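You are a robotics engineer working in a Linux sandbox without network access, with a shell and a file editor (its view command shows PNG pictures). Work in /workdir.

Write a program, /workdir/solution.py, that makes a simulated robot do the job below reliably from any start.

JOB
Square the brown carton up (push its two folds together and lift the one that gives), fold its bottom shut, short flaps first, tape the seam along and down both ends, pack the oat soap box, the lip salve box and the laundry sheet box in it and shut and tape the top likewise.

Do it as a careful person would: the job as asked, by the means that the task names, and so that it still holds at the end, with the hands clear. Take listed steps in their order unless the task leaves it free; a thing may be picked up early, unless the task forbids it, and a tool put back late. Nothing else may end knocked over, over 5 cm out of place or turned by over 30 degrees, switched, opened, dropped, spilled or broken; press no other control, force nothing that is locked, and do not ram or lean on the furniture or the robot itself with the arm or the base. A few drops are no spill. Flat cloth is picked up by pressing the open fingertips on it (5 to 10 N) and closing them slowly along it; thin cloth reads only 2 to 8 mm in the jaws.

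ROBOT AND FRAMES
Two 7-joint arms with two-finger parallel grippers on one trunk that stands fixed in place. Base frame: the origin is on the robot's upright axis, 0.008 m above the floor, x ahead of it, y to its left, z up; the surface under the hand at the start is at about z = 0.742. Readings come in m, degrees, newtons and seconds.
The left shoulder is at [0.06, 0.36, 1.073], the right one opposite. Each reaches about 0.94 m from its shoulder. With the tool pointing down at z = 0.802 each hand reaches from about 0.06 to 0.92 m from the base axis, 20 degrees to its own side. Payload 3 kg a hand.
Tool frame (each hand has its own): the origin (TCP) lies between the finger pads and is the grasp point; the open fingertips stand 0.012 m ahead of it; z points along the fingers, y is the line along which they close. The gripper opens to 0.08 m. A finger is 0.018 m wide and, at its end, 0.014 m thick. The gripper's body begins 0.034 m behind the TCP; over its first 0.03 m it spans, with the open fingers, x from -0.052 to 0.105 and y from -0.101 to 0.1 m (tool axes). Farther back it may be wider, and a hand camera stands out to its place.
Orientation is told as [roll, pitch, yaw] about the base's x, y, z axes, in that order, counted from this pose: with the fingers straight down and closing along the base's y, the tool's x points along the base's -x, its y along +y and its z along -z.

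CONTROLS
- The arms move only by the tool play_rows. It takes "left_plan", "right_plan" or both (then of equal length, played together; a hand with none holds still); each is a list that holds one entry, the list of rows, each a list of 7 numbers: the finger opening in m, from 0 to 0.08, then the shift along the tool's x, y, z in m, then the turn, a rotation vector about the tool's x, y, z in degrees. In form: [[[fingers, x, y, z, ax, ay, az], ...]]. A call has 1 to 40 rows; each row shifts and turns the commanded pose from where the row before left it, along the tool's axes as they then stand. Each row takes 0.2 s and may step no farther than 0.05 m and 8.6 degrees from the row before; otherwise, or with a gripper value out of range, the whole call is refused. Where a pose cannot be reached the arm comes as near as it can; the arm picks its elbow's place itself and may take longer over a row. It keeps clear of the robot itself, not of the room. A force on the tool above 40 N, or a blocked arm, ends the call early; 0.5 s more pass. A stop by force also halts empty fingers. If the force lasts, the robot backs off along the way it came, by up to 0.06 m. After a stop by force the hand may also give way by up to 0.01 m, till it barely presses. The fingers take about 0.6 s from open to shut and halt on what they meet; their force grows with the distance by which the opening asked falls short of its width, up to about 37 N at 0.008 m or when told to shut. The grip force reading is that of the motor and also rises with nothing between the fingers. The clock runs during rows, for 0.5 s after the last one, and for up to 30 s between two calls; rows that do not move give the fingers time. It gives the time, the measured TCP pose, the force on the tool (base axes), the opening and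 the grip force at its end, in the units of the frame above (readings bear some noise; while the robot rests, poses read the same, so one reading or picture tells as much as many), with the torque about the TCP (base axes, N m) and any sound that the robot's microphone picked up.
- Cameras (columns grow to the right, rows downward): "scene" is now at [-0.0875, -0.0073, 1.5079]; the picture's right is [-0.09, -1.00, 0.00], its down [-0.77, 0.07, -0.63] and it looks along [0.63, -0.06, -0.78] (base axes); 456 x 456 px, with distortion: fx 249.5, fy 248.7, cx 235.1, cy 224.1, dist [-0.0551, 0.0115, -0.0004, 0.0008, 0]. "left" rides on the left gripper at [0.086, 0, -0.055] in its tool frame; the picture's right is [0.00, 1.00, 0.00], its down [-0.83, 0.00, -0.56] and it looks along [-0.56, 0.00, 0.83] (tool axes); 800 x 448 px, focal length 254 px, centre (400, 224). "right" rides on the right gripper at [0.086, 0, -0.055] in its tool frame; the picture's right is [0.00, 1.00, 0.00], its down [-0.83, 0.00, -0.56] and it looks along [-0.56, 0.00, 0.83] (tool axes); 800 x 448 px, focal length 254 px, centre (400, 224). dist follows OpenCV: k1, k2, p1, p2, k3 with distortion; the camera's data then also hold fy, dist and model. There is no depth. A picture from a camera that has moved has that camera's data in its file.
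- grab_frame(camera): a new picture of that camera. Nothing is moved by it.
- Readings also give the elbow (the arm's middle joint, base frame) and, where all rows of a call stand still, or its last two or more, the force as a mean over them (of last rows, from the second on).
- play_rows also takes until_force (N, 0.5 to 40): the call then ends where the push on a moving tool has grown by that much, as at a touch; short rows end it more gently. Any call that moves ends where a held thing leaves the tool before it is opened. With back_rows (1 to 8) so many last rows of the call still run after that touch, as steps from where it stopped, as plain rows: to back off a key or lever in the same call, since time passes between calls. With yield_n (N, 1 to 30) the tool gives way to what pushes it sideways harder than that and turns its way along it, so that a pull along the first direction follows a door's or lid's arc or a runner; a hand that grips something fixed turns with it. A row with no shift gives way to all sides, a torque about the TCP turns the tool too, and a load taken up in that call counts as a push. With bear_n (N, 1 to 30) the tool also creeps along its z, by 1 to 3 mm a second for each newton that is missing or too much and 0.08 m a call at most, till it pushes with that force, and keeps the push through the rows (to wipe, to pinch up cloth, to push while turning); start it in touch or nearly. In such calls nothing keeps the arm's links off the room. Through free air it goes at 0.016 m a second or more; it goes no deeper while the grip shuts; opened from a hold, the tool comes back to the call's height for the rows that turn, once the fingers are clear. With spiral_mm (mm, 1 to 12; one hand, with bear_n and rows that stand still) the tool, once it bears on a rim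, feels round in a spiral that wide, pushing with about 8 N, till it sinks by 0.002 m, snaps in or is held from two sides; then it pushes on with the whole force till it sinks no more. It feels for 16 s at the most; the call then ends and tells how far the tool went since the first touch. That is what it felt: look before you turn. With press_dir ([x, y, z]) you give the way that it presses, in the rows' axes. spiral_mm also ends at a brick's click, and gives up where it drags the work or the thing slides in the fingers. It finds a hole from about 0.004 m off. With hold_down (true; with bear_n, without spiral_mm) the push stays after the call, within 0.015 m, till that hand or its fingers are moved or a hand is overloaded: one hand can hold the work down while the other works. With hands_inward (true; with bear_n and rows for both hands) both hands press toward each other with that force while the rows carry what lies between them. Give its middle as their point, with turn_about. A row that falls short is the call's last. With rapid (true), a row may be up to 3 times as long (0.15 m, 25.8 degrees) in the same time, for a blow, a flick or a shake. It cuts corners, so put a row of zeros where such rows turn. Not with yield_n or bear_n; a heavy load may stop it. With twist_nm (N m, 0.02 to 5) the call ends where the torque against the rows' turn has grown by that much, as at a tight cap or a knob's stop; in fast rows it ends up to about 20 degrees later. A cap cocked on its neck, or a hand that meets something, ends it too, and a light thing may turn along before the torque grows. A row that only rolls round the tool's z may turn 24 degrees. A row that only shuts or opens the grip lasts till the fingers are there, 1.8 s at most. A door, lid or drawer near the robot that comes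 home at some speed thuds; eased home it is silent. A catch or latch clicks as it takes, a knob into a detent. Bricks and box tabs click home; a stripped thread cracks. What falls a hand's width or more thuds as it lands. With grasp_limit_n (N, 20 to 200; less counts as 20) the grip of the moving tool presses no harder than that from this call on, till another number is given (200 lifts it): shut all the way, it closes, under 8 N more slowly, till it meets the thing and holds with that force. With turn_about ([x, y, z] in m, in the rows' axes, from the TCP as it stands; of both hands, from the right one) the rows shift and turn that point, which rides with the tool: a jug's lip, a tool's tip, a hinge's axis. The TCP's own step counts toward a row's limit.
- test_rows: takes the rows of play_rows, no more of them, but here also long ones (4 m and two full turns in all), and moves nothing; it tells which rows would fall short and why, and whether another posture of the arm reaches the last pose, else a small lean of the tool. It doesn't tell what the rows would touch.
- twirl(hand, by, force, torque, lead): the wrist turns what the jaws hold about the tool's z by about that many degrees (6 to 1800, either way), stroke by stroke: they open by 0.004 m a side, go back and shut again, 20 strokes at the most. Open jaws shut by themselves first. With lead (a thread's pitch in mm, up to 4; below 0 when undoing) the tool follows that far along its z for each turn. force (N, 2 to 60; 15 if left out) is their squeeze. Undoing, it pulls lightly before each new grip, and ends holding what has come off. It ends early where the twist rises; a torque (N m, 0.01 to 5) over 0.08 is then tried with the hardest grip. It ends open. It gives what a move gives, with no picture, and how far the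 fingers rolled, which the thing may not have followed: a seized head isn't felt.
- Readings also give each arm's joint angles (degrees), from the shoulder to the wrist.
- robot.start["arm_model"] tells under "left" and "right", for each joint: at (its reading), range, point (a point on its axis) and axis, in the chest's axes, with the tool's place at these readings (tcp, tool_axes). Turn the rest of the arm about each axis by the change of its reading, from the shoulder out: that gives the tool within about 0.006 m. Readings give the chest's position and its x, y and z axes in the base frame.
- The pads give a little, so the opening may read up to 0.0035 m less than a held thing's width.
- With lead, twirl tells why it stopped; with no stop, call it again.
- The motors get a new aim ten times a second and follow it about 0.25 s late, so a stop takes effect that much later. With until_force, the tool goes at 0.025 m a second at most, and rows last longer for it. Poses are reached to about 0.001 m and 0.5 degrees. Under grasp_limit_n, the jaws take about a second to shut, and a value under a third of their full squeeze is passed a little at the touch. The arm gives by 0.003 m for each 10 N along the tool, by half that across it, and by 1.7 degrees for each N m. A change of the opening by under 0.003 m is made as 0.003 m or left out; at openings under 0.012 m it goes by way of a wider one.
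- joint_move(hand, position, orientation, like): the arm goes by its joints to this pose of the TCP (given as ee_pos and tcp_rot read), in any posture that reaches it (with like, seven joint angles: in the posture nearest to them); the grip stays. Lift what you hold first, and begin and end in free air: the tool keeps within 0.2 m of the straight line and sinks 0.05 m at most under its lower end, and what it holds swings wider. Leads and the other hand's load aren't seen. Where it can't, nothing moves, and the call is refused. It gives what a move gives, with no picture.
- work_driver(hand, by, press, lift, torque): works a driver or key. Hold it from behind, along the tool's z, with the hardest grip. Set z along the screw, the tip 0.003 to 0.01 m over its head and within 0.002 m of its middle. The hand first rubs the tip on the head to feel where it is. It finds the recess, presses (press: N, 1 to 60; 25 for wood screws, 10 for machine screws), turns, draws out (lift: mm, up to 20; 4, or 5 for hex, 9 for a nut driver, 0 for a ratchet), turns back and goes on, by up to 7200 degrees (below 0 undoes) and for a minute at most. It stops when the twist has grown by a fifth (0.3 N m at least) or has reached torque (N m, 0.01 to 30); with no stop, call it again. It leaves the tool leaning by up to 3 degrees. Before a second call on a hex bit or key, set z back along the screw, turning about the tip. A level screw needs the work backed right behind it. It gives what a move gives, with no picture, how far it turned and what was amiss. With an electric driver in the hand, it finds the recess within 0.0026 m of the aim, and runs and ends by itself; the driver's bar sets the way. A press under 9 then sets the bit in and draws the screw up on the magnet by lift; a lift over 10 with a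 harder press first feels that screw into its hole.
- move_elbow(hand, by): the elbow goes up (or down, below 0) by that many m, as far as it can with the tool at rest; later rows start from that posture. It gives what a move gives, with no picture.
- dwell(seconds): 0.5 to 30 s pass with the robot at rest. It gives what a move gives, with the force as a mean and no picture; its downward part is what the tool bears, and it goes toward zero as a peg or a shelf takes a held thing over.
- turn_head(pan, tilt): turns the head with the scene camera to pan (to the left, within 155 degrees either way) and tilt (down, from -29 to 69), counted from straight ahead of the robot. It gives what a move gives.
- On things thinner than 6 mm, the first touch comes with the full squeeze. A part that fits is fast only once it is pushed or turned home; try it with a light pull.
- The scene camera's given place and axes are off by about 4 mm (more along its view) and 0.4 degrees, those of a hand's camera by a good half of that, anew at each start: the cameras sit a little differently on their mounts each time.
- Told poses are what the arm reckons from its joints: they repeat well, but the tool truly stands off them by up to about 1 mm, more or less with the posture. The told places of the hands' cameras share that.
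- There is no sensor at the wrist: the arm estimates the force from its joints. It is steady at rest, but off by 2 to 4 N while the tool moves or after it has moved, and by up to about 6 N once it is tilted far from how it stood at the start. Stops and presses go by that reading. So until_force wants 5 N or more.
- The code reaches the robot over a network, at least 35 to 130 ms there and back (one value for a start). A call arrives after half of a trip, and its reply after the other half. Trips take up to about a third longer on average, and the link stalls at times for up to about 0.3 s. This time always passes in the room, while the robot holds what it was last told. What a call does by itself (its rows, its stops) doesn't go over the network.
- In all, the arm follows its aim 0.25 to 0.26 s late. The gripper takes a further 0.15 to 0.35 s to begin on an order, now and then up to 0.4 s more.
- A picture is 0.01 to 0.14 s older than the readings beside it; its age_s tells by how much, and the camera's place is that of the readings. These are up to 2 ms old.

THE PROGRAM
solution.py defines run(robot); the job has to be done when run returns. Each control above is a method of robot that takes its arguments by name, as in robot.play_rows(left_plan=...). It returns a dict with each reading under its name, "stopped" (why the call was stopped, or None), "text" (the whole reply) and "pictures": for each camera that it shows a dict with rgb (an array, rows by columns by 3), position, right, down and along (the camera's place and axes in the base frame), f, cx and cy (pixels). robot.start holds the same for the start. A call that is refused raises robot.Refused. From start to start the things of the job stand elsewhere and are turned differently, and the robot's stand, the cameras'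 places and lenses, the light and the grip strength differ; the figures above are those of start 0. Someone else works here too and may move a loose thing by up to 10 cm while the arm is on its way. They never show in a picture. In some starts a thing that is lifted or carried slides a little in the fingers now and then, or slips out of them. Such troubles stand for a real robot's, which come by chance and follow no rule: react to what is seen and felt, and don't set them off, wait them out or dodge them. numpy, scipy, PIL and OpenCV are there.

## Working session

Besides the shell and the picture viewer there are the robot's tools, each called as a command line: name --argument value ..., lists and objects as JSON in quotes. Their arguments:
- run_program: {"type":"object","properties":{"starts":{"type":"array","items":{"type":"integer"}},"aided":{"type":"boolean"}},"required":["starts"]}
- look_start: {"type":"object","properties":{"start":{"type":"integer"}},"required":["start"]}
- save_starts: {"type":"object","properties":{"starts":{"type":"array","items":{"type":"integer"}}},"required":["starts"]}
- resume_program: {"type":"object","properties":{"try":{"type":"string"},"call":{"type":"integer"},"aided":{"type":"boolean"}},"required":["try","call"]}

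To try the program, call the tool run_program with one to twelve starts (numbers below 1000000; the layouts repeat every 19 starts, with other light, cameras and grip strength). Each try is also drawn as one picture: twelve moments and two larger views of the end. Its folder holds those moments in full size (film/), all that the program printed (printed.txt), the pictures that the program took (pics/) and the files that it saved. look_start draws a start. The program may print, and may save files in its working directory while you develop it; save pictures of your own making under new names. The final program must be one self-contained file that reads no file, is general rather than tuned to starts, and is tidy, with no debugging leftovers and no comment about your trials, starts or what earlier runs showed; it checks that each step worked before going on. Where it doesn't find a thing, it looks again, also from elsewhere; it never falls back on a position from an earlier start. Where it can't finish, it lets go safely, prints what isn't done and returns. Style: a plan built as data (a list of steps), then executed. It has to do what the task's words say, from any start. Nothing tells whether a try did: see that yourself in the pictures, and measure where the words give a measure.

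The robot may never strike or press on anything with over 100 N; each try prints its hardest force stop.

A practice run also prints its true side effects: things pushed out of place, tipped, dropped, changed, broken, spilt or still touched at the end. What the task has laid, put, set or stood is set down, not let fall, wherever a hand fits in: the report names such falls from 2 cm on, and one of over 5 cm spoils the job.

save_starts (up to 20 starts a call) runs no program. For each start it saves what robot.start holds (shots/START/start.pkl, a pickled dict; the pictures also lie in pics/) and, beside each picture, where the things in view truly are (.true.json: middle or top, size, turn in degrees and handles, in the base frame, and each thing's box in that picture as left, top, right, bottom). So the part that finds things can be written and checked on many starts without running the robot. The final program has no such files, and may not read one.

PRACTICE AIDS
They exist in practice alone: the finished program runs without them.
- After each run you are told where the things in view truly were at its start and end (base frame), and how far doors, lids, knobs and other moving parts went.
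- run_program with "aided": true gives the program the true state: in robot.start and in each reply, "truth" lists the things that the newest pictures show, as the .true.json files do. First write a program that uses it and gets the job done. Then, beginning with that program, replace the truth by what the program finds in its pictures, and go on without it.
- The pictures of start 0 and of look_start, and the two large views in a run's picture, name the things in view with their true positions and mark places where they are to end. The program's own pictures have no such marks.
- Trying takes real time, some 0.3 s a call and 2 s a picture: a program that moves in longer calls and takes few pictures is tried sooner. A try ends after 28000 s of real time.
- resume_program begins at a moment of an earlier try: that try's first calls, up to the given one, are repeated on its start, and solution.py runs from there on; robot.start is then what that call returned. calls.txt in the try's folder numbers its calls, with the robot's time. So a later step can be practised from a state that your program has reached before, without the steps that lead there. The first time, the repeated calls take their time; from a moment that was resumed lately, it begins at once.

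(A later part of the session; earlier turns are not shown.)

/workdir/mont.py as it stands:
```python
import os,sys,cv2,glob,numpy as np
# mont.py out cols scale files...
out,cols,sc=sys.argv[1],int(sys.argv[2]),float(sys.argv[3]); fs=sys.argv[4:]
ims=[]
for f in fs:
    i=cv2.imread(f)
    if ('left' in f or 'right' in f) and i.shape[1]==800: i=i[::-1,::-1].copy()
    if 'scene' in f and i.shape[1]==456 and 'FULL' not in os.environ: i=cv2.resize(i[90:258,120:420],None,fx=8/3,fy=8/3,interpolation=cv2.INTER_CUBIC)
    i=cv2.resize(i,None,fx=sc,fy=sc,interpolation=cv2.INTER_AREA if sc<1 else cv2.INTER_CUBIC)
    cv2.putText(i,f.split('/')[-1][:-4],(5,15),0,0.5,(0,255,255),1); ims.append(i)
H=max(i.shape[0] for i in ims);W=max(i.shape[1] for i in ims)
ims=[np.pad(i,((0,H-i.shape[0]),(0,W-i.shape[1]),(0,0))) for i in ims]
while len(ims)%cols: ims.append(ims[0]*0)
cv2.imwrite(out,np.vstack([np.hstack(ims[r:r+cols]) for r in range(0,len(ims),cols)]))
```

```bash
cd /workdir && cat dev/see.py | head -60; cat dev/st.py | head -40; sed -n 1,110p src/d_eyes.py
```

```text
for f in ('off2','tr','draw'): exec(open('/workdir/dev/%s.py'%f).read())
from vis import load
import os,re
def dec(v):
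    if isinstance(v, tuple) and len(v) and isinstance(v[0], str):
        if v[0] == '@' and 'colour' in v[2]: d = dec(v[2]); c = d.pop('colour'); return Box(**d, name=c and next(n for n in BOXES if BOXES[n][1] == c))
        if v[0] == '@': return globals()[v[1]](**dec(v[2]))
        if v[0] == '%':
            return min([c for _,c in BOXES.values()],key=lambda c:abs(np.mean(c.hue)-np.mean(v[1][0])))
    if isinstance(v, dict): return {k: dec(x) for k, x in v.items()}
    return v
def picfile(d,tag):
    P=sorted(glob.glob(d+'/pics/*.png'),key=lambda p:int(os.path.basename(p).split('_')[0])); C=[int(l.split()[0]) for l in open(d+'/calls.txt') if 'grab_frame' in l]
    if os.path.basename(d)<'046':
        L={int(l.split()[0]) for l in open(d+'/log.txt') if re.match(r' \d+ t',l)}; k=min(L)-1
        for n in range(min(L),tag+1): k+=n in L or k+1 in C
        tag=k if tag>min(L) else tag
    return dict(zip(C[::-1],P[::-1]))[tag]
def see(f,gains=None):
    o=dec(pickle.load(open(f,'rb'))); V=[]
    for tag,place,axes,hands in o['views']:
        pf=picfile(os.path.dirname(f),tag); p=load(pf); cam=pf.split('_')[-1][:-4]; v=View(p,hands,gains[cam] if gains else 1.0); v.cam=cam; v.place,v.axes,v.rgb=place,axes,v.rgb.astype(np.uint8) if gains else p['rgb']; V.append(v)
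    o['V']=V; return o
def sees(run,call='*',name='*'): return sorted(glob.glob('/workdir/runs/%s*/see%s_%s*.pkl'%(run,call if call=='*' else '%03d'%int(call),name)))
def refind(o): return globals()['find_'+o['name']](o['V'],o['guess'],*o['args'])
if __name__=='__main__' and os.path.basename(sys.argv[0])=='see.py':
    ims=[]; crop=os.environ.get('FULL') is None
    for a in sys.argv[1:]:
        o=see(sees(*a.split(':'))[0]); ims+=[draw(v,[t for t in (o['true'] or o['guess'],o['found']) if t],400 if crop else 330,crop) for v in o['V']]
    sheet(ims,min(len(ims),4 if crop else 2))
def pv(f,gains=1.0,opening=0.08):
    p=load(f); cam=np.array([p['right'],p['down'],p['along']]); loc=np.array([[0,1,0],[-0.83,0,-0.56],[-0.56,0,0.83]]); ax=cam.T@unit(loc)
    v=View(p,hand_shape(Pose(p['position']-ax@[0.086,0,-0.055],ax,opening)),gains); v.rgb=v.rgb.astype(np.uint8); return v
# st.py: load(run, step) -> job-like namespace, offline
import glob,pickle,sys,types
exec(''.join(open(f).read() for f in sorted(glob.glob('/workdir/src/*.py'))))
np.set_printoptions(precision=3,suppress=True,linewidth=200)
def dec(v):
    if isinstance(v,tuple) and len(v) and isinstance(v[0],str) and v[0]=='@': return globals()[v[1]](**dec(v[2]))
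    if isinstance(v,dict): return {k:dec(x) for k,x in v.items()}
    return v
def load(run,step):
    s=pickle.load(open(glob.glob('/workdir/runs/%s*/state%02d.pkl'%(run,step))[0],'rb')); j=types.SimpleNamespace(**dec(s['job']))
    j.model={h:Kinematics(s['arm_model'][h],np.array([0,0,1.073])) for h in HANDS}; j.room=Room(j.model,j.edge,j.tray,*j.things.values()); return j
# ---------------------------------------------------------------- seeing

GRAIN = 0.0013  # the models are no truer than this, however near the camera comes
CARD_TINT = np.array([1.32, 1.0, 0.64])  # red, green and blue of the card, to a camera without a colour cast


class Pads(NamedTuple):
    """The dark pads of a hand's fingertips."""
    hand: Pose
    colour = DARK

    def shape(self):
        place, axes, opening = self.hand
        parts = ((0.0045, 0.001, (0.009, 0.004, 0.007)), (-0.0003, 0.0015, (0.0058, 0.001, 0.0065)))
        return np.array([[place + axes @ [0.0008, sign * (opening / 2 + out), ahead], *(axes * half).T]
                         for sign in (-1, 1) for out, ahead, half in parts])

    paint = shape

    def varied(self, change):
        return Pads(self.hand.moved(change))


def silhouette(outlines, size, band):
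    """Masks of the area that these sets of pixels span, and of a band round it."""
    inside = np.zeros(size, np.uint8)
    for corners in (outlines * 16).astype(np.int32):
        cv2.fillConvexPoly(inside, cv2.convexHull(corners), 1, shift=4)
    return inside, cv2.dilate(inside, np.ones((2 * band + 1,) * 2, np.uint8)) - inside


class View:
    """A picture with its camera's data; what the hands hide is left out."""

    def __init__(self, picture, hands, gains=1.0):
        self.place = np.array(picture["position"])
        self.axes = np.array([picture["right"], picture["down"], picture["along"]])
        self.focal = picture["f"]
        self.centre = np.array([picture["cx"], picture["cy"]]) - 0.5
        self.rgb = cv2.GaussianBlur(np.minimum(picture["rgb"] * gains, 255).astype(np.float32), (0, 0), 0.8)
        self.hsv = cv2.cvtColor(self.rgb / 255, cv2.COLOR_RGB2HSV)
        red, green, blue = np.log(self.rgb + 15).transpose(2, 0, 1)
        self.tones = np.dstack([(red + green + blue) / 3, 2.5 * (red - green), 2.5 * (green - blue)])
        self.clear = np.ones(red.shape, np.uint8)
        for corners in CORNERS @ hands:
            if self.depth(corners).min() > 0.02:
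                cv2.fillConvexPoly(self.clear, cv2.convexHull(self.project(corners).astype(np.int32)), 0)
        self.clear = cv2.erode(self.clear, np.ones((21, 21), np.uint8), borderValue=0)
        self.matches = {}

    def depth(self, points):
        return (points - self.place) @ self.axes[2]

    def project(self, points):
        local = (points - self.place) @ self.axes.T
        return self.centre + self.focal * np.clip(local[..., :2] / np.maximum(local[..., 2:], 0.01), -6, 6)

    @staticmethod
    def sample(image, pixels):
        """Values of an image at a two-dimensional array of pixels."""
        return cv2.remap(image, pixels.astype(np.float32), None, cv2.INTER_LINEAR)

    def shows(self, points):
        return (self.depth(points) > 0.03) & (self.sample(self.clear, self.project(points)) > 0)

    def match(self, colour):
        """How well each pixel has this colour, from 0 to 1."""
        if colour not in self.matches:
            hue, saturation, value = self.hsv.transpose(2, 0, 1)
            self.matches[colour] = (np.interp(wrap(hue, np.mean(colour.hue)), colour.hue, [0, 1, 1, 0])
                                    * np.interp(saturation, colour.saturation, [0, 1, 1, 0])
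                                    * np.interp(value, colour.value, [0, 1, 1, 0])).astype(np.float32)
        return self.matches[colour]

    def tally(self, shape, colour):
        """Of the shape's silhouette and of a band round it: how much has the colour, how much is in view."""
        pixels = self.project(CORNERS @ shape) / 2
        low, high = pixels.min((0, 1)), pixels.max((0, 1))
        band = int(np.clip(0.06 * norm(high - low), 2, 10))
        left, top = np.maximum(low.astype(int) - band, 0)
        right, bottom = np.maximum(high.astype(int) + band + 2, 0)
        window = np.s_[2 * top:2 * bottom:2, 2 * left:2 * right:2]
        clear, match = self.clear[window], self.match(colour)[window]
        if not clear.size or self.depth(shape[:, 0]).max() < 0.03:
            return np.zeros((2, 2))
        masks = [mask & clear > 0 for mask in silhouette(pixels - (left, top), clear.shape, band)]
        return np.array([(match[mask].sum(), mask.sum()) for mask in masks])

    def edges(self, shape):
        """The points of the blocks' outlines that are in view: index, weights, pixel, and a step across the edge."""
        spacing = min(0.012, norm(shape[:, 1:]).max() / 6)
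        index, weights, axis = edge_points(shape, spacing)
        points, along = points_of(shape, index, weights), shape[index, axis]
        facing = np.sign(np.einsum("nkd,nd->nk", shape[index, 1:], self.place - points) * weights[:, 1:])
        facing[np.arange(len(axis)), axis - 1] = 0
        keep = (facing.sum(1) == 0) & (norm(along) > spacing / 3)
        index, weights, points, along = index[keep], weights[keep], points[keep], unit(along[keep])
        (ends, half), (eye, _) = within(shape, points), within(shape, self.place[None])
        limits = np.array([(sign * (half + 0.001) - eye) / (ends - eye + 1e-12) for sign in (-1, 1)])
        enter, leave = limits.min(0).max(-1), limits.max(0).min(-1)
        hidden = (enter < np.minimum(leave, 1)) & (leave > 0) & (np.arange(len(shape))[:, None] != index)
        pixels = self.project(points)
        normals = unit(self.project(points + 0.001 * along) - pixels)[:, ::-1] * [1, -1]
        normals *= np.maximum(1, GRAIN * self.focal / np.maximum(self.depth(points), 0.03))[:, None]
        keep = ~hidden.any(0) & self.shows(points[None])[0]
        return index[keep], weights[keep], pixels[keep], normals[keep]

    def steps(self, pixels, normals, reach):
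        """Strength of the picture's edges at whole steps along each normal, out to `reach` either way."""
        if not len(pixels):
```

```bash
cd /workdir && python3 mont.py m.png 2 1 runs/087_start1012/pics/{020,023,025,028,030,033}_left.png
```

```text
(no output)
```

View /workdir/m.png

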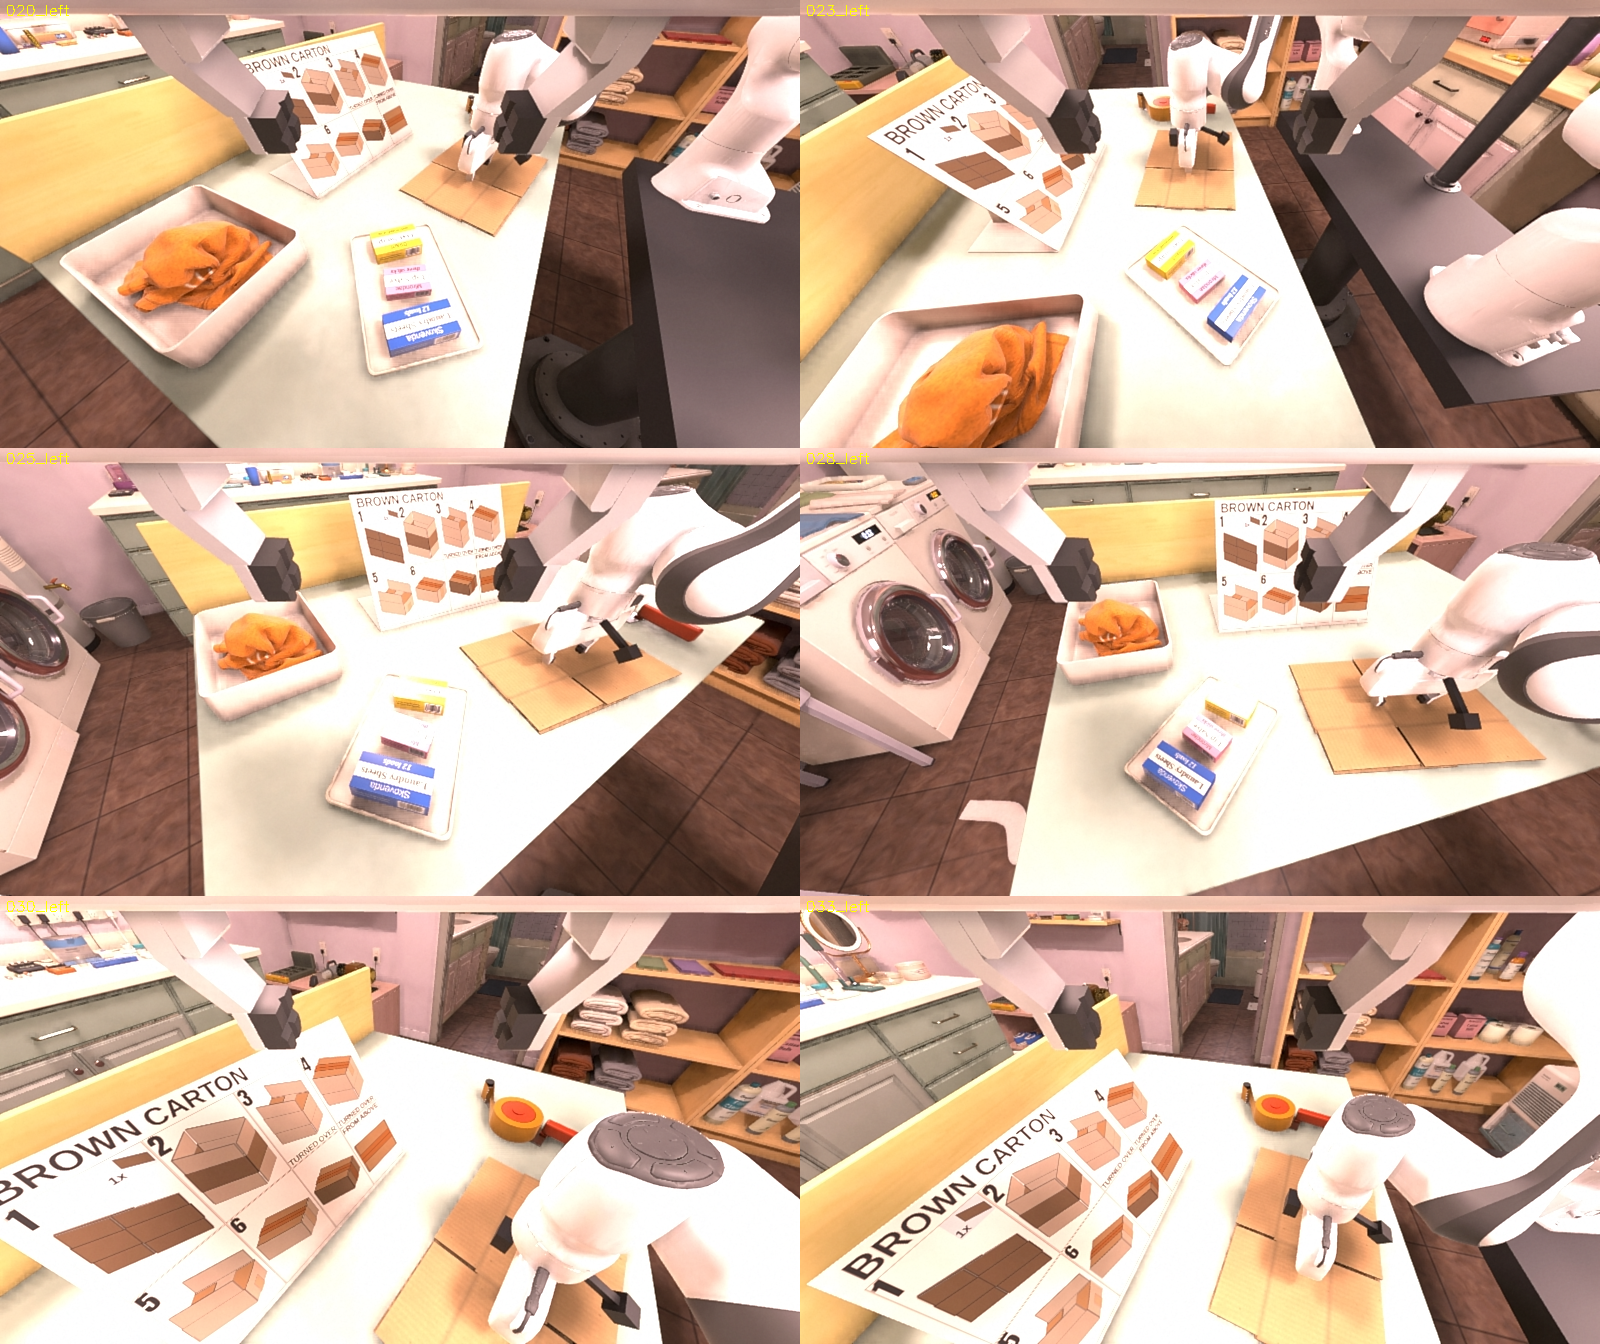

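```bash
cd /workdir && md5sum solution.py && sed -n 1,260p src/f_steps.py
```

```text
d83f6350e2d42424d66867718b46e788  solution.py
# ---------------------------------------------------------------- the steps

VIEW_SIDE = {"left": 120, "right": 280}


class Job:
    """What is known of the work, and the steps that do it."""

    def __init__(self, robot):
        self.arms = Arms(robot)
        self.eyes = Eyes(self.arms)
        self.table = SWEET_SPOT[2]
        self.carton = self.gun_home = self.tray = self.edge = None
        self.forms = []  # what else the carton may look like after the move under way
        self.things = {}  # the tape gun, then the boxes that are not packed yet
        self.views = {}
        self.tape_laid = False  # by what was heard
        self.snug = HANDLE_WIDTH  # the opening of the fingers while the gun sits straight in them
        self.lifted = None  # the box that was taken last
        self.carrying = ()
        self.put_back = None  # how to be rid of what is being carried

    # -- getting about and looking

    def room(self):
        return Room(self.arms.model, self.edge, self.tray, *self.things.values())

    def rest_pose(self, hand, *things):
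        """Far enough out for the other hand to work at these things."""
        pose = Pose(np.array([0.44, 0.27 if hand == "left" else -0.5, self.table + 0.36]), FINGERS_DOWN, 0.08)
        out = level(90 if hand == "left" else -90)
        return pose.moved(out * max([0, *((thing.foot - pose.place) @ out + 0.34 for thing in things)]))

    def travel(self, goals):
        tall = self.carton is None or any(form.stance == "inverted" for form in (self.carton, *self.forms))
        self.arms.travel(goals, self.table + (0.33 if tall else 0.27))

    def rest(self, *hands):
        self.travel({hand: self.rest_pose(hand) for hand in hands or HANDS})

    def viewpoint(self, hand, target, swing, rise):
        height = self.table + 0.39 + 0.7 * (target[2] - self.table) + rise
        poses = [view_pose(target, VIEW_SIDE[hand] + swing - back, distance, height)
                 for distance in np.arange(0.23, 0.5, 0.05) for back in ((0, -20) if hand == "left" else (0, 20, 40))]
        return choose(poses, lambda pose: [self.arms.model[hand].margin([pose])])

    def look(self, name, find, target, hands=HANDS):
        """Looks from one side after another, at `target` and then at the table's middle, till `find` succeeds."""
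        sides = [(0, 0), (-35, 0.05), (30, -0.03)]
        if len(hands) == 1:  # a single hand has room on the robot's side, too
            sides.append((0.8 * (180 - VIEW_SIDE[hands[0]]), 0.03))
        for aim, (swing, rise) in product((target, SWEET_SPOT + [0.15, 0, 0.08]), sides):
            self.travel({hand: self.viewpoint(hand, aim, swing, rise) for hand in hands})
            views = self.eyes.views(*hands)
            self.views.update(zip(hands, views))
            if found := find(views):
                return found
        raise Trouble(f"the {name} is not to be seen")

    def look_at_carton(self, hands=HANDS, **expected):
        self.carton = replace(self.carton, **expected)
        guesses = [self.carton, *self.forms]
        self.carton = self.look("carton",
                                lambda views: best_fit(views, [find_carton(views, guess, 0.25) for guess in guesses]),
                                guesses[-1].middle_point(), hands)
        self.forms = []
        return self.carton

    def approach_carton(self, poses):
        """Goes to the poses before a touch, and makes sure that nobody has moved the carton meanwhile."""
        carton, goals = self.carton, {hand: poses.get(hand, self.rest_pose(hand, self.carton)) for hand in HANDS}
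        self.travel(goals)
        if not still_there(self.eyes.views(*HANDS), carton):
            if not self.look_at_carton().near(carton):
                raise Trouble("the carton has been moved")
            self.travel(goals)

    def hover(self, name, hand, find, grip_pose, get_at):
        """Brings a hand over a thing, and follows that till it is seen where it was expected."""
        for _ in range(5):
            thing = get_at(self.things[name])
            above = {hand: grip_pose(thing).moved(0.115 * UP).opened(0.08)}
            self.travel(above)
            seen = self.things[name] = (find(self.eyes.views(hand), thing, 0.16)
                                        or self.look(name, lambda views: find(views, thing, 0.6), thing.foot, (hand,)))
            if seen.near(thing):
                self.travel(above)
                return seen
        raise Trouble(f"the {name} does not stay in its place")

    def holds_something(self):
        return self.carrying == HANDS or any(self.arms.opening(hand) > 0.0008 for hand in self.carrying)

    def set_down(self):
        if self.arms.shift({hand: -0.3 * UP for hand in self.carrying}, step=0.004, until_force=8):
            self.carrying = ()

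    def let_go(self):
        """Sets down what is being carried, and takes both hands out of the way."""
        arms = self.arms

        def release():
            arms.move({hand: arms.pose(hand).opened(min(0.08, arms.opening(hand) + 0.015)) for hand in HANDS})
            arms.move({hand: arms.aim[hand].backed(0.03) for hand in HANDS}, step=0.01)

        for _ in range(2):
            with suppress(Trouble, arms.robot.Refused):
                if self.holds_something():
                    self.put_back()
        if self.holds_something():
            raise Trouble("what is in the hand could not be set down")
        self.carrying = ()
        for move in (release, partial(self.rest, "right"), partial(self.rest, "left"), self.rest):
            with suppress(Trouble, arms.robot.Refused):
                move()

    def recover(self):
        """Gets the hands free, looks at the carton, and takes a gun that has slipped back to its place."""
        self.let_go()
        if self.tray:
            self.look_at_carton()
        if self.gun_home:
            self.rest("left")
            self.take_gun()
            self.lay_gun_down()
        self.rest()

    # -- finding the things

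    def seek(self, name, find, target, hands=HANDS):
        """Tries the last pictures first."""
        return find([self.views[hand] for hand in hands]) or self.look(name, find, target, hands)

    def find_work(self):
        self.rest()
        self.views = dict(zip(HANDS, self.eyes.views(*HANDS)))
        flat = Carton(SWEET_SPOT, 0.0, "lying", FLAT)
        carton = self.carton = self.seek("carton", lambda views: find_carton(views, flat, 0.45, 0.02), SWEET_SPOT)
        self.table = carton.foot[2]
        self.eyes.balance(self.views, carton)
        self.views = dict(zip(HANDS, self.eyes.views(*HANDS)))

    def find_neighbours(self):
        carton = self.carton
        self.edge = self.seek("table's edge", lambda views: find_table_edge(views, carton), carton.point(ahead=-0.15))
        gun = Gun(carton.point(0.42), carton.heading)
        self.things[GUN] = self.seek(GUN, lambda views: find_gun(views, gun, 0.5), gun.foot, ("right",))
        for name, (size, _) in BOXES.items():
            box = Box(carton.foot + [0, 0.33, TRAY_FLOOR], 0.0, size, name)
            self.things[name] = self.seek(name, lambda views: find_box(views, box, 0.35), box.foot, ("left",))
        feet = np.array([self.things[name].foot for name in BOXES])
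        self.tray = Box(feet.mean(0) - TRAY_FLOOR * UP, azimuth(feet[-1] - feet[0]), TRAY_SIZE)

    def feel_table(self):
        """Takes the table's height from a touch on the flat carton."""
        arms, carton = self.arms, self.carton
        self.approach_carton({"right": drag_pose(carton, -0.1)})
        arms.move({"right": drag_pose(carton, -0.018)}, step=0.02)
        for _ in range(3):
            touched = arms.move({"right": drag_pose(carton, 0.012)}, step=0.0015, until_force=8)
            height = arms.pose("right").place[2] - 0.012 - FLAT_TOP
            if touched and abs(height - self.table) < 0.008:
                self.table, self.carton = height, replace(carton, foot=np.append(carton.foot[:2], height))
                return
        raise Trouble("the table is not felt where it was seen")

    # -- opening the carton

    def make_room(self):
        arms = self.arms
        for _ in range(3):
            way = plan_drag(self.room(), self.carton)
            if not way:
                break
            if norm(arms.aim["right"].place - drag_pose(self.carton, 0).place) > 0.02:
                self.approach_carton({"right": drag_pose(self.carton, -0.03)})
            arms.move({"right": drag_pose(self.carton, 0.005)}, step=0.003)
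            arms.move({"right": [drag_pose(place, 0.005) for place in way]}, step=0.008, angle=3)
            if self.look_at_carton(foot=way[-1].foot, heading=way[-1].heading).near(way[-1]):
                break

    def touch_table(self, hand):
        """Lowers the fingertips onto the table; tells how much higher than reckoned this arm finds it."""
        arms, start = self.arms, self.arms.aim[hand]
        if not arms.shift({hand: -0.02 * UP}, step=0.0015, until_force=6):
            raise Trouble("the table is not felt where it was seen")
        lowest = (CORNERS @ hand_shape(arms.pose(hand)))[..., 2].min()
        arms.move({hand: start})
        return (lowest - self.table) * UP

    def open_up(self):
        """Pushes the two folds together and lifts the right one; the carton springs half way back."""
        arms = self.arms
        if self.carton.corner < 10:
            self.make_room()
            self.look_at_carton()
        carton = self.carton
        if carton.corner > 15:
            return
        beside = fold_poses(carton, carton.corner, -0.01)
        self.approach_carton({hand: beside[hand].moved(0.07 * UP) for hand in HANDS})
        arms.move({hand: beside[hand].moved(0.005 * UP) for hand in HANDS}, step=0.01)
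        errors = {hand: self.touch_table(hand) for hand in HANDS}

        def path(corners, presses):
            pairs = together([fold_poses(carton, corner, np.interp(corner, *presses)) for corner in corners])
            return {hand: [pose.moved(errors[hand]) for pose in pairs[hand]] for hand in HANDS}

        self.forms = [replace(carton, corner=25)]
        arms.move(path([carton.corner], ([0], [-0.01])), step=0.002)
        arms.move(path(sweep(carton.corner, 70, 2), ([6, 20, 35], [0.01, 0.005, 0.003])), step=0.004)
        arms.wait(3)
        arms.move({"right": path(sweep(67, 16, 3), ([16, 36], [-0.012, 0]))["right"]})
        if self.look_at_carton().corner < 15:
            raise Trouble("the fold has slipped off the fingers")

    def square_up(self):
        """Held well past square, the creases give, so that it springs back no farther than square."""
        arms, carton = self.arms, self.carton

        def cradle(corner):
            return cradle_pose(carton, corner, np.interp(corner, [68, 82, 105, 130], [-0.003, 0.008, 0.008, 0.001]))

        first = min(carton.corner, 75)
        beside = {"left": stop_pose(carton, first, -0.012),
                  "right": cradle_pose(carton, first, -0.005).moved(0.015 * carton.right)}
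        self.approach_carton({hand: beside[hand].moved(0.06 * UP) for hand in HANDS})
        self.forms = [replace(carton, corner=corner) for corner in (45, 65, 88)]
        arms.move(beside, step=0.008)
        arms.move(together([{"left": stop_pose(carton, corner, 0.001), "right": cradle(corner)}
                            for corner in sweep(first, 88, 2)]), step=0.006)
        left = arms.aim["left"]
        arms.move({"left": [left.moved(0.02 * UP - 0.03 * carton.right),
                            left.moved(0.2 * UP - 0.15 * carton.right)]}, step=0.02)
        arms.move({"right": [cradle(corner) for corner in sweep(90, 134, 2)]})
        arms.wait(10)
        arms.move({"right": [cradle_pose(carton, corner, np.interp(corner, [90, 120], [-0.004, 0]))
                             for corner in sweep(131, 80, 3)]})
        if abs(self.look_at_carton().corner - 90) > 12:
            raise Trouble("the carton does not stay square")

    def stand_up(self):
        arms, carton = self.arms, self.carton
        if carton.stance == "inverted":
            return
        spot = plan_spot(self.room(), carton)
        grip, *path = stand_up_path(carton, spot)
        self.approach_carton({"left": grip.backed(0.05).opened(0.05)})
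        arms.move({"left": grip.opened(0.05)}, step=0.015)
        arms.grip("left", 0.0)
        if not arms.holds("left", CARD):
            raise Trouble("the flap is not between the fingers")
        self.carrying, self.put_back, self.forms = ("left",), self.set_down, [spot]
        arms.move({"left": path}, step=0.015)
        self.carrying = ()
        arms.grip("left", 0.04)
        if self.look_at_carton().stance != "inverted":
            raise Trouble("the carton has fallen back")

    def place_for(self, chore):
```

```bash
cd /workdir && sed -n 260,620p src/f_steps.py
```

```text
    def place_for(self, chore):
        """Slides the carton between the hands to where there is room and reach for what comes next."""
        arms = self.arms
        for _ in range(3):
            carton = self.carton
            slide = plan_slide(self.room(), carton, chore)
            if not slide:
                break
            if min(carton.flaps[2:]) < -20:
                self.raise_long_flaps()
                continue
            way = slide_way(carton, slide, 4)
            self.approach_carton(slide_poses(carton, -0.022))
            arms.move(together([slide_poses(place, 0.001) for place in way]), step=0.006)
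            arms.move(slide_poses(way[-1], -0.022), step=0.006)
            if self.look_at_carton(foot=way[-1].foot, heading=way[-1].heading).near(way[-1]):
                break

    def turn_over(self):
        """Either way up its outline is much the same: the tape tells which way up it stands."""
        arms, carton = self.arms, replace(self.carton, stance="inverted", flaps=SHUT)

        def bottom_up():
            return taped_share(self.views.values(), replace(self.carton, stance="inverted")) > 0.6

        if bottom_up():
            self.carton, first, last = carton, carton.lid - 0.078, 0.078
            self.approach_carton(roll_poses(carton, first, -0.02, 0))
            arms.move(roll_poses(carton, first, 0.007, 0), step=0.004)
            self.carrying, self.put_back = HANDS, self.set_down
            arms.move(together([roll_poses(carton, 0.18, 0.007, roll) for roll in sweep(0, 180, 6)]), step=0.01)
            arms.move(roll_poses(carton, last + 0.012, 0.007, 180), step=0.01)
            arms.move(roll_poses(carton, last, 0.007, 180), step=0.004)
            self.carrying = ()
            arms.move(roll_poses(carton, last, -0.02, 180), step=0.004)
        self.look_at_carton(stance="upright", flaps=UNFOLDED)
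        if bottom_up():
            raise Trouble("the carton has not turned with the hand")

    # -- the flaps

    def fold_short_flaps(self):
        """Bends them well past shut, so that they stay level by themselves: else the long ones jam on them."""
        arms, bends = self.arms, np.array([151.0, 151.0])
        if max(self.carton.flaps[2:]) > 3:
            self.bend_long_flaps(-35, -6)
        for _ in range(3):
            carton = self.carton
            first = np.interp(carton.flaps[:2], [-30, 0, 15, 90], [-30, 0, 0, 70])
            self.approach_carton(short_flap_poses(carton, first, 0.02))
            self.carton, *self.forms = (replace(carton, flaps=(rest, rest, *carton.flaps[2:]), corner=90)
                                        for rest in (5, 88))
            arms.move(together([short_flap_poses(carton, angles) for angles in np.linspace(first, bends, 21)]),
                      step=0.008)
            arms.wait(15)
            arms.move(together([short_flap_poses(carton, angles) for angles in np.linspace(bends, 70, 9)]), step=0.01)
            rest = np.array(self.look_at_carton().flaps[:2])
            if rest.min() > 82:
                return
            bends = np.clip(bends + (90 - rest) * 0.8, 130, 160)
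        raise Trouble("the short flaps do not stay down")

    def bend_long_flaps(self, bend, rest):
        """Pushes them in or out to `bend`, from where they should spring back to `rest`; gives where they do."""
        arms, carton, face = self.arms, self.carton, np.sign(bend - rest)
        first = min(carton.flaps[2:]) - 25 if face > 0 else min(max(carton.flaps[2:]) + 10, 18)
        self.approach_carton(long_flap_poses(carton, first, face, 0.045))
        self.carton = replace(carton, flaps=(*carton.flaps[:2], rest, rest))
        arms.move(together([long_flap_poses(carton, angle, face) for angle in sweep(first, bend, 6)]), step=0.008)
        arms.wait(5)
        arms.move(together([long_flap_poses(carton, angle, face) for angle in sweep(bend, rest - 15 * face, 10)]),
                  step=0.01)
        return self.look_at_carton().flaps[2:]

    def fold_long_flaps(self):
        if min(self.bend_long_flaps(98, 48)) < 30:
            raise Trouble("the long flaps spring open")

    def raise_long_flaps(self):
        if min(self.bend_long_flaps(26, 6)) < -20:
            raise Trouble("the long flaps do not stay up")

    def spread_long_flaps(self):
        if max(self.bend_long_flaps(-105, SPREAD[2])) > -45:
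            raise Trouble("the long flaps spring back over the opening")

    # -- packing

    def pack(self, name):
        def inside():
            return name == self.lifted and shows_inside(self.views.values(), self.things[name], self.carton)

        if max(self.carton.flaps[2:]) > -45:
            self.spread_long_flaps()
        hand, _ = packing_hand(self.things[name], self.carton)
        take = self.take_fallen_box if inside() else self.take_box
        take(hand, name)
        if self.holds_something():
            self.lay_in(hand, name)
        else:
            print(f"The {name} stays as it fell into the carton: the fingers cannot get at it")
        self.look_at_carton()
        if not inside():
            raise Trouble(f"the {name} is not in the carton")
        del self.things[name]

    def take_box(self, hand, name):
        arms, carton = self.arms, self.carton

        def grip_pose(box):
            return easiest_grip(arms.model[hand], box, carton, SKEWS)[0]

        def get_at(box):
            awkward = easiest_grip(arms.model[hand], box, carton, SKEWS)[1] < 0
            if headroom(box, carton) < -2 * ENOUGH or awkward and plan_slide(self.room(), carton, packing):
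                raise Trouble(f"the {name} lies too near the carton")
            self.travel({OTHER[hand]: self.rest_pose(OTHER[hand], box, carton)})
            return box

        def put_back():
            arms.carry(hand, grip.moved(0.02 * UP), self.table + 0.25)
            self.release_box(hand, grip)

        box = self.hover(name, hand, find_box, grip_pose, get_at)
        width = box.size[1]
        grip = min(box_grips(box, SKEWS), key=lambda pose: norm(turn_between(pose.axes, arms.aim[hand].axes)))
        if width < BOXES[name][0][1]:
            self.topple(hand, box)
            raise Trouble(f"the {name} had to be laid flat first")
        arms.move({hand: grip.moved(0.045 * UP).opened(width + 0.016)}, step=0.02)
        arms.move({hand: grip.opened(width + 0.016)}, step=0.005, until_force=10)
        arms.grip(hand, 0.0, grasp_limit_n=20)
        if not arms.holds(hand, width + 0.009 * abs(grip.axes[:, 1] @ box.ahead)):
            raise Trouble(f"the {name} is not between the fingers")
        self.carrying, self.put_back, self.lifted = (hand,), put_back, name

    def take_fallen_box(self, hand, name):
        """Feels for a box that has slipped and fallen into the carton, so as to set it straight in its place."""
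        arms, carton = self.arms, self.carton
        middle = easiest_grip(arms.model[hand], packed_box(name, carton), carton)[0].opened(0.08)
        self.approach_carton({hand: middle.moved(0.2 * UP)})
        for grip in (middle.moved(aside * carton.right) for aside in (0, -0.006, 0.006)):
            if not arms.move({hand: [grip.moved(0.025 * UP), grip]}, step=0.004, until_force=8):
                if arms.grip(hand, 0.0, grasp_limit_n=20) > 0.015:
                    self.carrying = (hand,)
                else:
                    arms.grip(hand, 0.04, grasp_limit_n=200)
                return
            arms.shift({hand: 0.012 * UP})

    def topple(self, hand, box):
        """Pushes over a box that stands on its edge; the fingertips rise from where they meet it, lest it slide."""
        _, width, height = box.size
        way = box.right * np.sign(box.right @ (self.tray.foot - box.foot))
        pose = Pose(box.point(up=height - 0.002) - (width / 2 + 0.012) * way, FINGERS_DOWN, 0.0)
        self.travel({hand: pose.moved(0.05 * UP - 0.015 * way)})
        self.arms.grip(hand, 0.0)
        self.arms.move({hand: [pose.moved(-0.015 * way), pose, pose.moved(height * (0.7 * way + 0.2 * UP))]},
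                       step=0.006)

    def lay_in(self, hand, name):
        arms, carton = self.arms, self.carton
        box = packed_box(name, carton)
        goal, _ = easiest_grip(arms.model[hand], box, carton)
        above = goal.moved(carton.point(up=0.2) - box.foot)

        def seen_from(pose):
            arms.carry(hand, pose, self.table + 0.25)
            views = self.eyes.views(*HANDS, loads=[replace(box, foot=box.foot + pose.place - goal.place)])
            return carton if still_there(views, carton) else find_carton(views, carton, 0.16)

        seen = seen_from(above) or seen_from(raised(hand, above, self.table + 0.33))
        if not (seen and seen.near(carton)):
            raise Trouble("the carton has been moved")
        arms.move({hand: [above, goal.moved(0.02 * UP)]}, step=0.012)
        self.release_box(hand, goal)
        arms.move({hand: above.opened(arms.aim[hand].opening)}, step=0.02)

    def release_box(self, hand, pose):
        self.arms.move({hand: pose.moved(-0.002 * UP)}, step=0.003, until_force=7)
        self.carrying = ()
        self.arms.grip(hand, self.arms.opening(hand) + 0.018, grasp_limit_n=200)

    # -- taping

    def tape(self):
        def holds():
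            return self.tape_laid and taped_share(self.views.values(), self.carton) > 0.8

        if not holds():
            self.hold_flaps()
            self.take_gun()
            self.lay_tape()
            self.put_gun_back()
            self.look_at_carton()
            if not holds():
                raise Trouble("the tape does not hold all along")
        self.tape_laid = False

    def hold_flaps(self):
        """The left hand presses the long flaps shut; that may shift the carton."""
        carton = self.carton
        self.approach_carton({"left": straddle_pose(carton, -0.08)})
        self.arms.move({"left": straddle_pose(carton, 0.010)}, step=0.006)
        shut = replace(carton, flaps=SHUT)
        self.carton = find_carton(self.eyes.views(*HANDS), shut, 0.05) or self.look_at_carton(("right",), flaps=SHUT)
        self.forms = [replace(self.carton, flaps=carton.flaps)]

    def take_gun(self):
        """A gun that has fallen and rolled over is first brought onto its side plate again."""
        arms = self.arms
        for _ in range(5):
            gun = self.hover(GUN, "right", find_gun, lambda gun: gun_grip_pose(replace(gun, roll=0)), self.get_at_gun)
            self.gun_home = self.gun_home or replace(gun, roll=0)
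            grip, width = gun_grip_pose(gun), REEL_WIDTH if gun.roll % 180 else HANDLE_WIDTH
            grip = grip.opened(min(0.08, width + 0.038))
            arms.move({"right": [grip.moved(0.04 * UP), grip]}, step=0.01)
            arms.grip("right", 0.0)
            if not arms.holds("right", width):
                raise Trouble("the tape gun is not between the fingers")
            self.carrying, self.put_back = ("right",), self.set_down if gun.roll else self.put_gun_back
            self.snug = arms.opening("right")
            arms.move({"right": raised("right", arms.aim["right"], grip.place[2] + 0.1)}, step=0.02)
            if not gun.roll:
                return
            self.turn_gun(gun.roll)
        raise Trouble("the tape gun does not come to lie on its side plate")

    def get_at_gun(self, gun):
        """Where the carton leaves the hand no room, fingertips on the gun's reel draw it aside."""
        arms, carton = self.arms, self.carton
        if headroom(gun, carton) > 0:
            return gun
        poses = [Pose(gun.hub() + 0.015 * out + 0.04 * UP, leaning(UP, out, PAD_LEAN - 2), 0.03)
                 for out in (-carton.ahead, carton.right, -carton.right)]
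        pose = choose(poses, lambda pose: [ENOUGH * gap_between(hand_shape(pose), carton.bulk()) / 0.005,
                                           arms.model["right"].margin([pose])])
        self.travel({"right": pose.moved(0.04 * UP)})
        arms.shift({"right": -0.05 * UP}, step=0.0015, until_force=8)
        arms.shift({"right": -0.003 * UP}, step=0.001)
        arms.shift({"right": -0.1 * carton.ahead}, step=0.008)
        gun = self.things[GUN] = self.look(GUN, lambda views: find_gun(views, gun, 0.3),
                                           gun.foot - 0.1 * carton.ahead, ("right",))
        if headroom(gun, carton) < 0:
            raise Trouble("the tape gun lies too near the carton")
        return gun

    def turn_gun(self, roll):
        arms, home = self.arms, self.gun_home

        def margins(gun):
            low = gun_turn_pose(gun).moved(-0.04 * UP)
            yield ENOUGH * min(gap_between(shape, self.carton.bulk())
                               for shape in (hand_shape(low.backed(0.05)), gun.nose())) / 0.03
            yield arms.model["right"].margin([low.moved(0.1 * UP), low, low.backed(0.1)])

        gun = choose([Gun(home.foot, home.heading + change, roll)
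                      for change in sorted(range(-80, 81, 20), key=abs)], margins)
        self.things[GUN] = replace(gun, roll=270 if roll == 180 else 0)
        arms.carry("right", gun_turn_pose(gun), self.table + 0.2)
        self.set_down()
        arms.grip("right", min(0.08, arms.opening("right") + 0.038))
        arms.move({"right": arms.aim["right"].backed(0.1)}, step=0.02)

    def creep(self):
        """How far the roller is out of its place, as the gun pries the fingers apart."""
        return np.clip(PRYING * (self.arms.opening("right") - self.snug), 0, 0.02)

    def press_tape(self, stations, normal, depth, at_ease):
        """Rolls along one face, pressing harder where no tape is heard to come off the roll; tells where it was."""
        arms, carton, (out, up) = self.arms, self.carton, normal
        enough, ripped = 11 if up else 8, []
        for along, height, pitch in stations:
            while True:
                rise, lag = ROLLER_RADIUS - depth, self.creep() * (out < 1)
                pose = roller_pose(carton, along + out * rise - up * lag, height + up * rise - out * lag, pitch)
                arms.move({"right": pose}, step=0.005)
                push = (arms.force("right") - at_ease) @ (out * carton.right + up * UP)
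                if arms.heard("rip") or push > enough or depth > 0.018 + self.creep():
                    break
                depth += 0.0015
            depth -= 0.0003 * max(0.0, push - enough - 2)
            ripped.append(arms.heard("rip"))
            arms.wait(0.5)  # lest two rips sound as one
        return ripped

    def lay_tape(self):
        """Up the far end, along the seam and down the near end, where tipping the gun cuts the tape."""
        arms, carton = self.arms, self.carton
        seam = [(along, 0, np.interp(along, [-END, 0.04], [45, 80])) for along in np.linspace(0.1, -0.109, 12)]
        beside, *approach = gun_approach(carton)
        arms.carry("right", beside, self.table + carton.lid)
        arms.move({"right": approach}, step=0.015)
        at_ease = arms.force("right")
        ripped = self.press_tape([(END, -down, 80) for down in TAB[::-1]], (1, 0), 0.005, at_ease)
        arms.move({"right": [roller_pose(carton, END + out, height, 80) for out, height in
                             ((0.012, 0), (0.011, 0.011), (0, 0.016), (-0.012, 0.016))]}, step=0.005)
        ripped += self.press_tape(seam[:3], (0, 1), 0.005, at_ease)
        self.change_hold()
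        ripped += self.press_tape(seam[3:], (0, 1), 0.005, at_ease)
        arms.move({"left": steady_pose(carton, 0.010, PAD_LEAN)}, angle=4)
        arms.move({"right": [roller_pose(carton, -END - out, height, pitch) for out, height, pitch in
                             ((0.010, 0.008, 40), (0.018, 0.002, 32), (0.019, -0.01, 23))]}, step=0.005)
        ripped += self.press_tape([(-END, -down, 23) for down in TAB], (-1, 0), 0.002, arms.force("right"))
        for pitch in range(42, 64, 4):
            along, height = np.multiply([0.85, 0.5], self.creep()) - [END + 0.01, TAB[-1]]
            arms.move({"right": roller_pose(carton, along, height, pitch)}, step=0.01)
            if arms.heard("snap"):
                break
        self.tape_laid = ripped[0] and ripped[-1] and np.mean(ripped) > 0.8
        arms.shift({"right": -0.04 * carton.right}, step=0.01)
        arms.shift({"right": -0.06 * carton.ahead}, step=0.02)

    def change_hold(self):
        """Takes the left hand off the seam, round to the side."""
        arms, carton = self.arms, self.carton
        arms.move({"left": straddle_pose(carton, -0.04)}, step=0.01)
        arms.shift({"left": 0.16 * carton.ahead})
        arms.carry("left", steady_pose(carton, -0.04, 28).moved(0.1 * carton.ahead), 0)
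        arms.move({"left": steady_pose(carton, -0.015, 28)}, step=0.01)
        arms.move({"left": steady_pose(carton, 0.007, 28)}, step=0.003)

    def put_gun_back(self):
        arms, carton = self.arms, self.carton
        arms.move({"right": raised("right", arms.aim["right"], self.table + carton.lid + 0.23)}, step=0.02)
        arms.shift({"left": 0.05 * UP}, step=0.01)
        arms.shift({"left": 0.12 * carton.ahead})
        self.rest("left")
        self.lay_gun_down()

    def lay_gun_down(self):
        arms, grip = self.arms, gun_grip_pose(self.gun_home)
        if not arms.holds("right", HANDLE_WIDTH):
            raise Trouble("the tape gun has slipped out of the fingers")
        arms.carry("right", grip.moved(0.05 * UP), arms.aim["right"].place[2])
        arms.move({"right": grip}, step=0.004, until_force=12)
        arms.grip("right", 0.06)
        self.carrying, self.things[GUN], self.gun_home = (), self.gun_home, None


# ---------------------------------------------------------------- the plan

class Step(NamedTuple):
    name: str
    action: Callable
    chore: Callable = None  # the carton is first slid to a place that suits it


PLAN = [Step("find the flat carton", Job.find_work),
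        Step("feel how high the table is", Job.feel_table),
        Step("find the table's edge, the tape gun and the boxes", Job.find_neighbours),
        Step("push the carton's folds together and lift one", Job.open_up),
        Step("square the carton up", Job.square_up),
        Step("stand the carton bottom up", Job.stand_up),
        Step("fold the bottom's short flaps", Job.fold_short_flaps, folding_short),
        Step("fold the bottom's long flaps", Job.fold_long_flaps, folding_long),
        Step("tape the bottom's seam along and down both ends", Job.tape, taping),
        Step("turn the carton over", Job.turn_over, rolling),
        *[Step(f"pack the {name}", partial(Job.pack, name=name), packing) for name in BOXES],
        Step("fold the top's short flaps", Job.fold_short_flaps, folding_short),
        Step("fold the top's long flaps", Job.fold_long_flaps, folding_long),
```

```bash
cd /workdir && ls shots | wc -l; ls shots | tr '\n' ' '; ls runs/08*/see*box*.pkl | wc -l; ls runs/0[4-7]*/see*box*.pkl | wc -l; nproc; df -h . | tail -1; cat dev/off2.py dev/tr.py dev/draw.py | head -80
```

```text
38
0 1 10 11 12 13 14 15 16 17 18 19 2 20 21 22 23 24 25 26 27 28 29 3 30 31 32 33 34 35 36 37 4 5 6 7 8 9 166
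682
2
/dev/vda        252G  8.9G   73G  11% /
import pickle,sys,time,glob
sys.path.insert(0,'/workdir/dev')
for f in sorted(glob.glob('/workdir/src/[a-e]*.py')): exec(compile(open(f).read(),f,'exec'))
S0=pickle.load(open('/workdir/shots/0/start.pkl','rb'))
K={h:Kinematics(S0['arm_model'][h],np.array(S0['chest position'])) for h in HANDS}
np.set_printoptions(precision=3,suppress=True,linewidth=200)
import json
def truth(k):
    T={}
    for c in ('left','right','scene'):
        for t in json.load(open(f'/workdir/shots/{k}/pics/000_{c}.true.json'))['things']: T[t['name']]=t
    return T
def things(k):
    T=truth(k); zt=next(T[n]['foot_top_z'][0] for n in ('toiletries tray','brown carton','red tape gun') if n in T); o={'zt':zt}
    if 'brown carton' in T: g=T['brown carton']; o['carton']=Carton(np.array([*g['centre'][:2],zt]),g['yaw']+90,'lying',2.0)
    else:
        l,b=np.array(T['brown carton left wall']['centre']),np.array(T['brown carton back wall']['centre']); u=unit((b-l)*[1,1,0]); o['carton']=Carton(np.array([*(l+0.0353*u)[:2],zt]),azimuth(u)+90,'lying',2.0)
    if 'red tape gun' in T: g=T['red tape gun']; p=np.array(g['handles'][0])+0.056*level(g['yaw']); p[2]=zt; o['gun']=Gun(p,g['yaw'])
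    for n in BOXES:
        if n in T: g=T[n]; o[n]=Box(np.array([*g['centre'][:2],g['foot_top_z'][0]]),g["yaw"],BOXES[n][0],n)
    return o
def shot(k): return pickle.load(open(f'/workdir/shots/{k}/start.pkl','rb'))
def pose_of(r,h): return Pose(np.array(r[h+'_ee_pos']),Rotation.from_euler('xyz',r[h+'_tcp_rot'],degrees=True).as_matrix()@FINGERS_DOWN,r[h+'_width'])
def views_of(r,pics):
    hands=np.vstack([hand_shape(pose_of(r,h)) for h in HANDS]); V={c:View(p,hands) for c,p in pics.items()}
    for c in V: V[c].rgb=pics[c]['rgb']
    return V
def draw(v,ths,size=400,crop=True,cols=((0,255,0),(255,0,255),(0,255,255))):
    im=v.rgb[:,:,::-1].copy(); im[v.clear==0]=im[v.clear==0]*0.7+np.array([60,0,0])
    H,W=im.shape[:2]
    if crop:
        p=np.clip(v.project(CORNERS@ths[0].shape()).reshape(-1,2),0,[W,H]); c=(p.min(0)+p.max(0))/2; r=max((p.max(0)-p.min(0)).max()*0.62,20); s=size/2/r; o=c-r; out=(size,size)
    else: s=size/H; o=np.zeros(2); out=(int(W*s),size)
    im=cv2.warpAffine(im,np.array([[s,0,-o[0]*s],[0,s,-o[1]*s]]),out,flags=cv2.INTER_CUBIC)
    for t,col in zip(ths,cols):
        for q in v.edges(t.shape())[2]: cv2.circle(im,tuple(((q-o)*s*16).astype(int)),16,col,-1,cv2.LINE_AA,4)
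    return im
def sheet(ims,n,f='m.png'):
    h=max(i.shape[0] for i in ims); w=max(i.shape[1] for i in ims); ims=[cv2.copyMakeBorder(i,0,h-i.shape[0],0,w-i.shape[1],0) for i in ims]
    ims+=[ims[0]*0]*(-len(ims)%n); cv2.imwrite(f,np.vstack([np.hstack(ims[i:i+n]) for i in range(0,len(ims),n)]))
```

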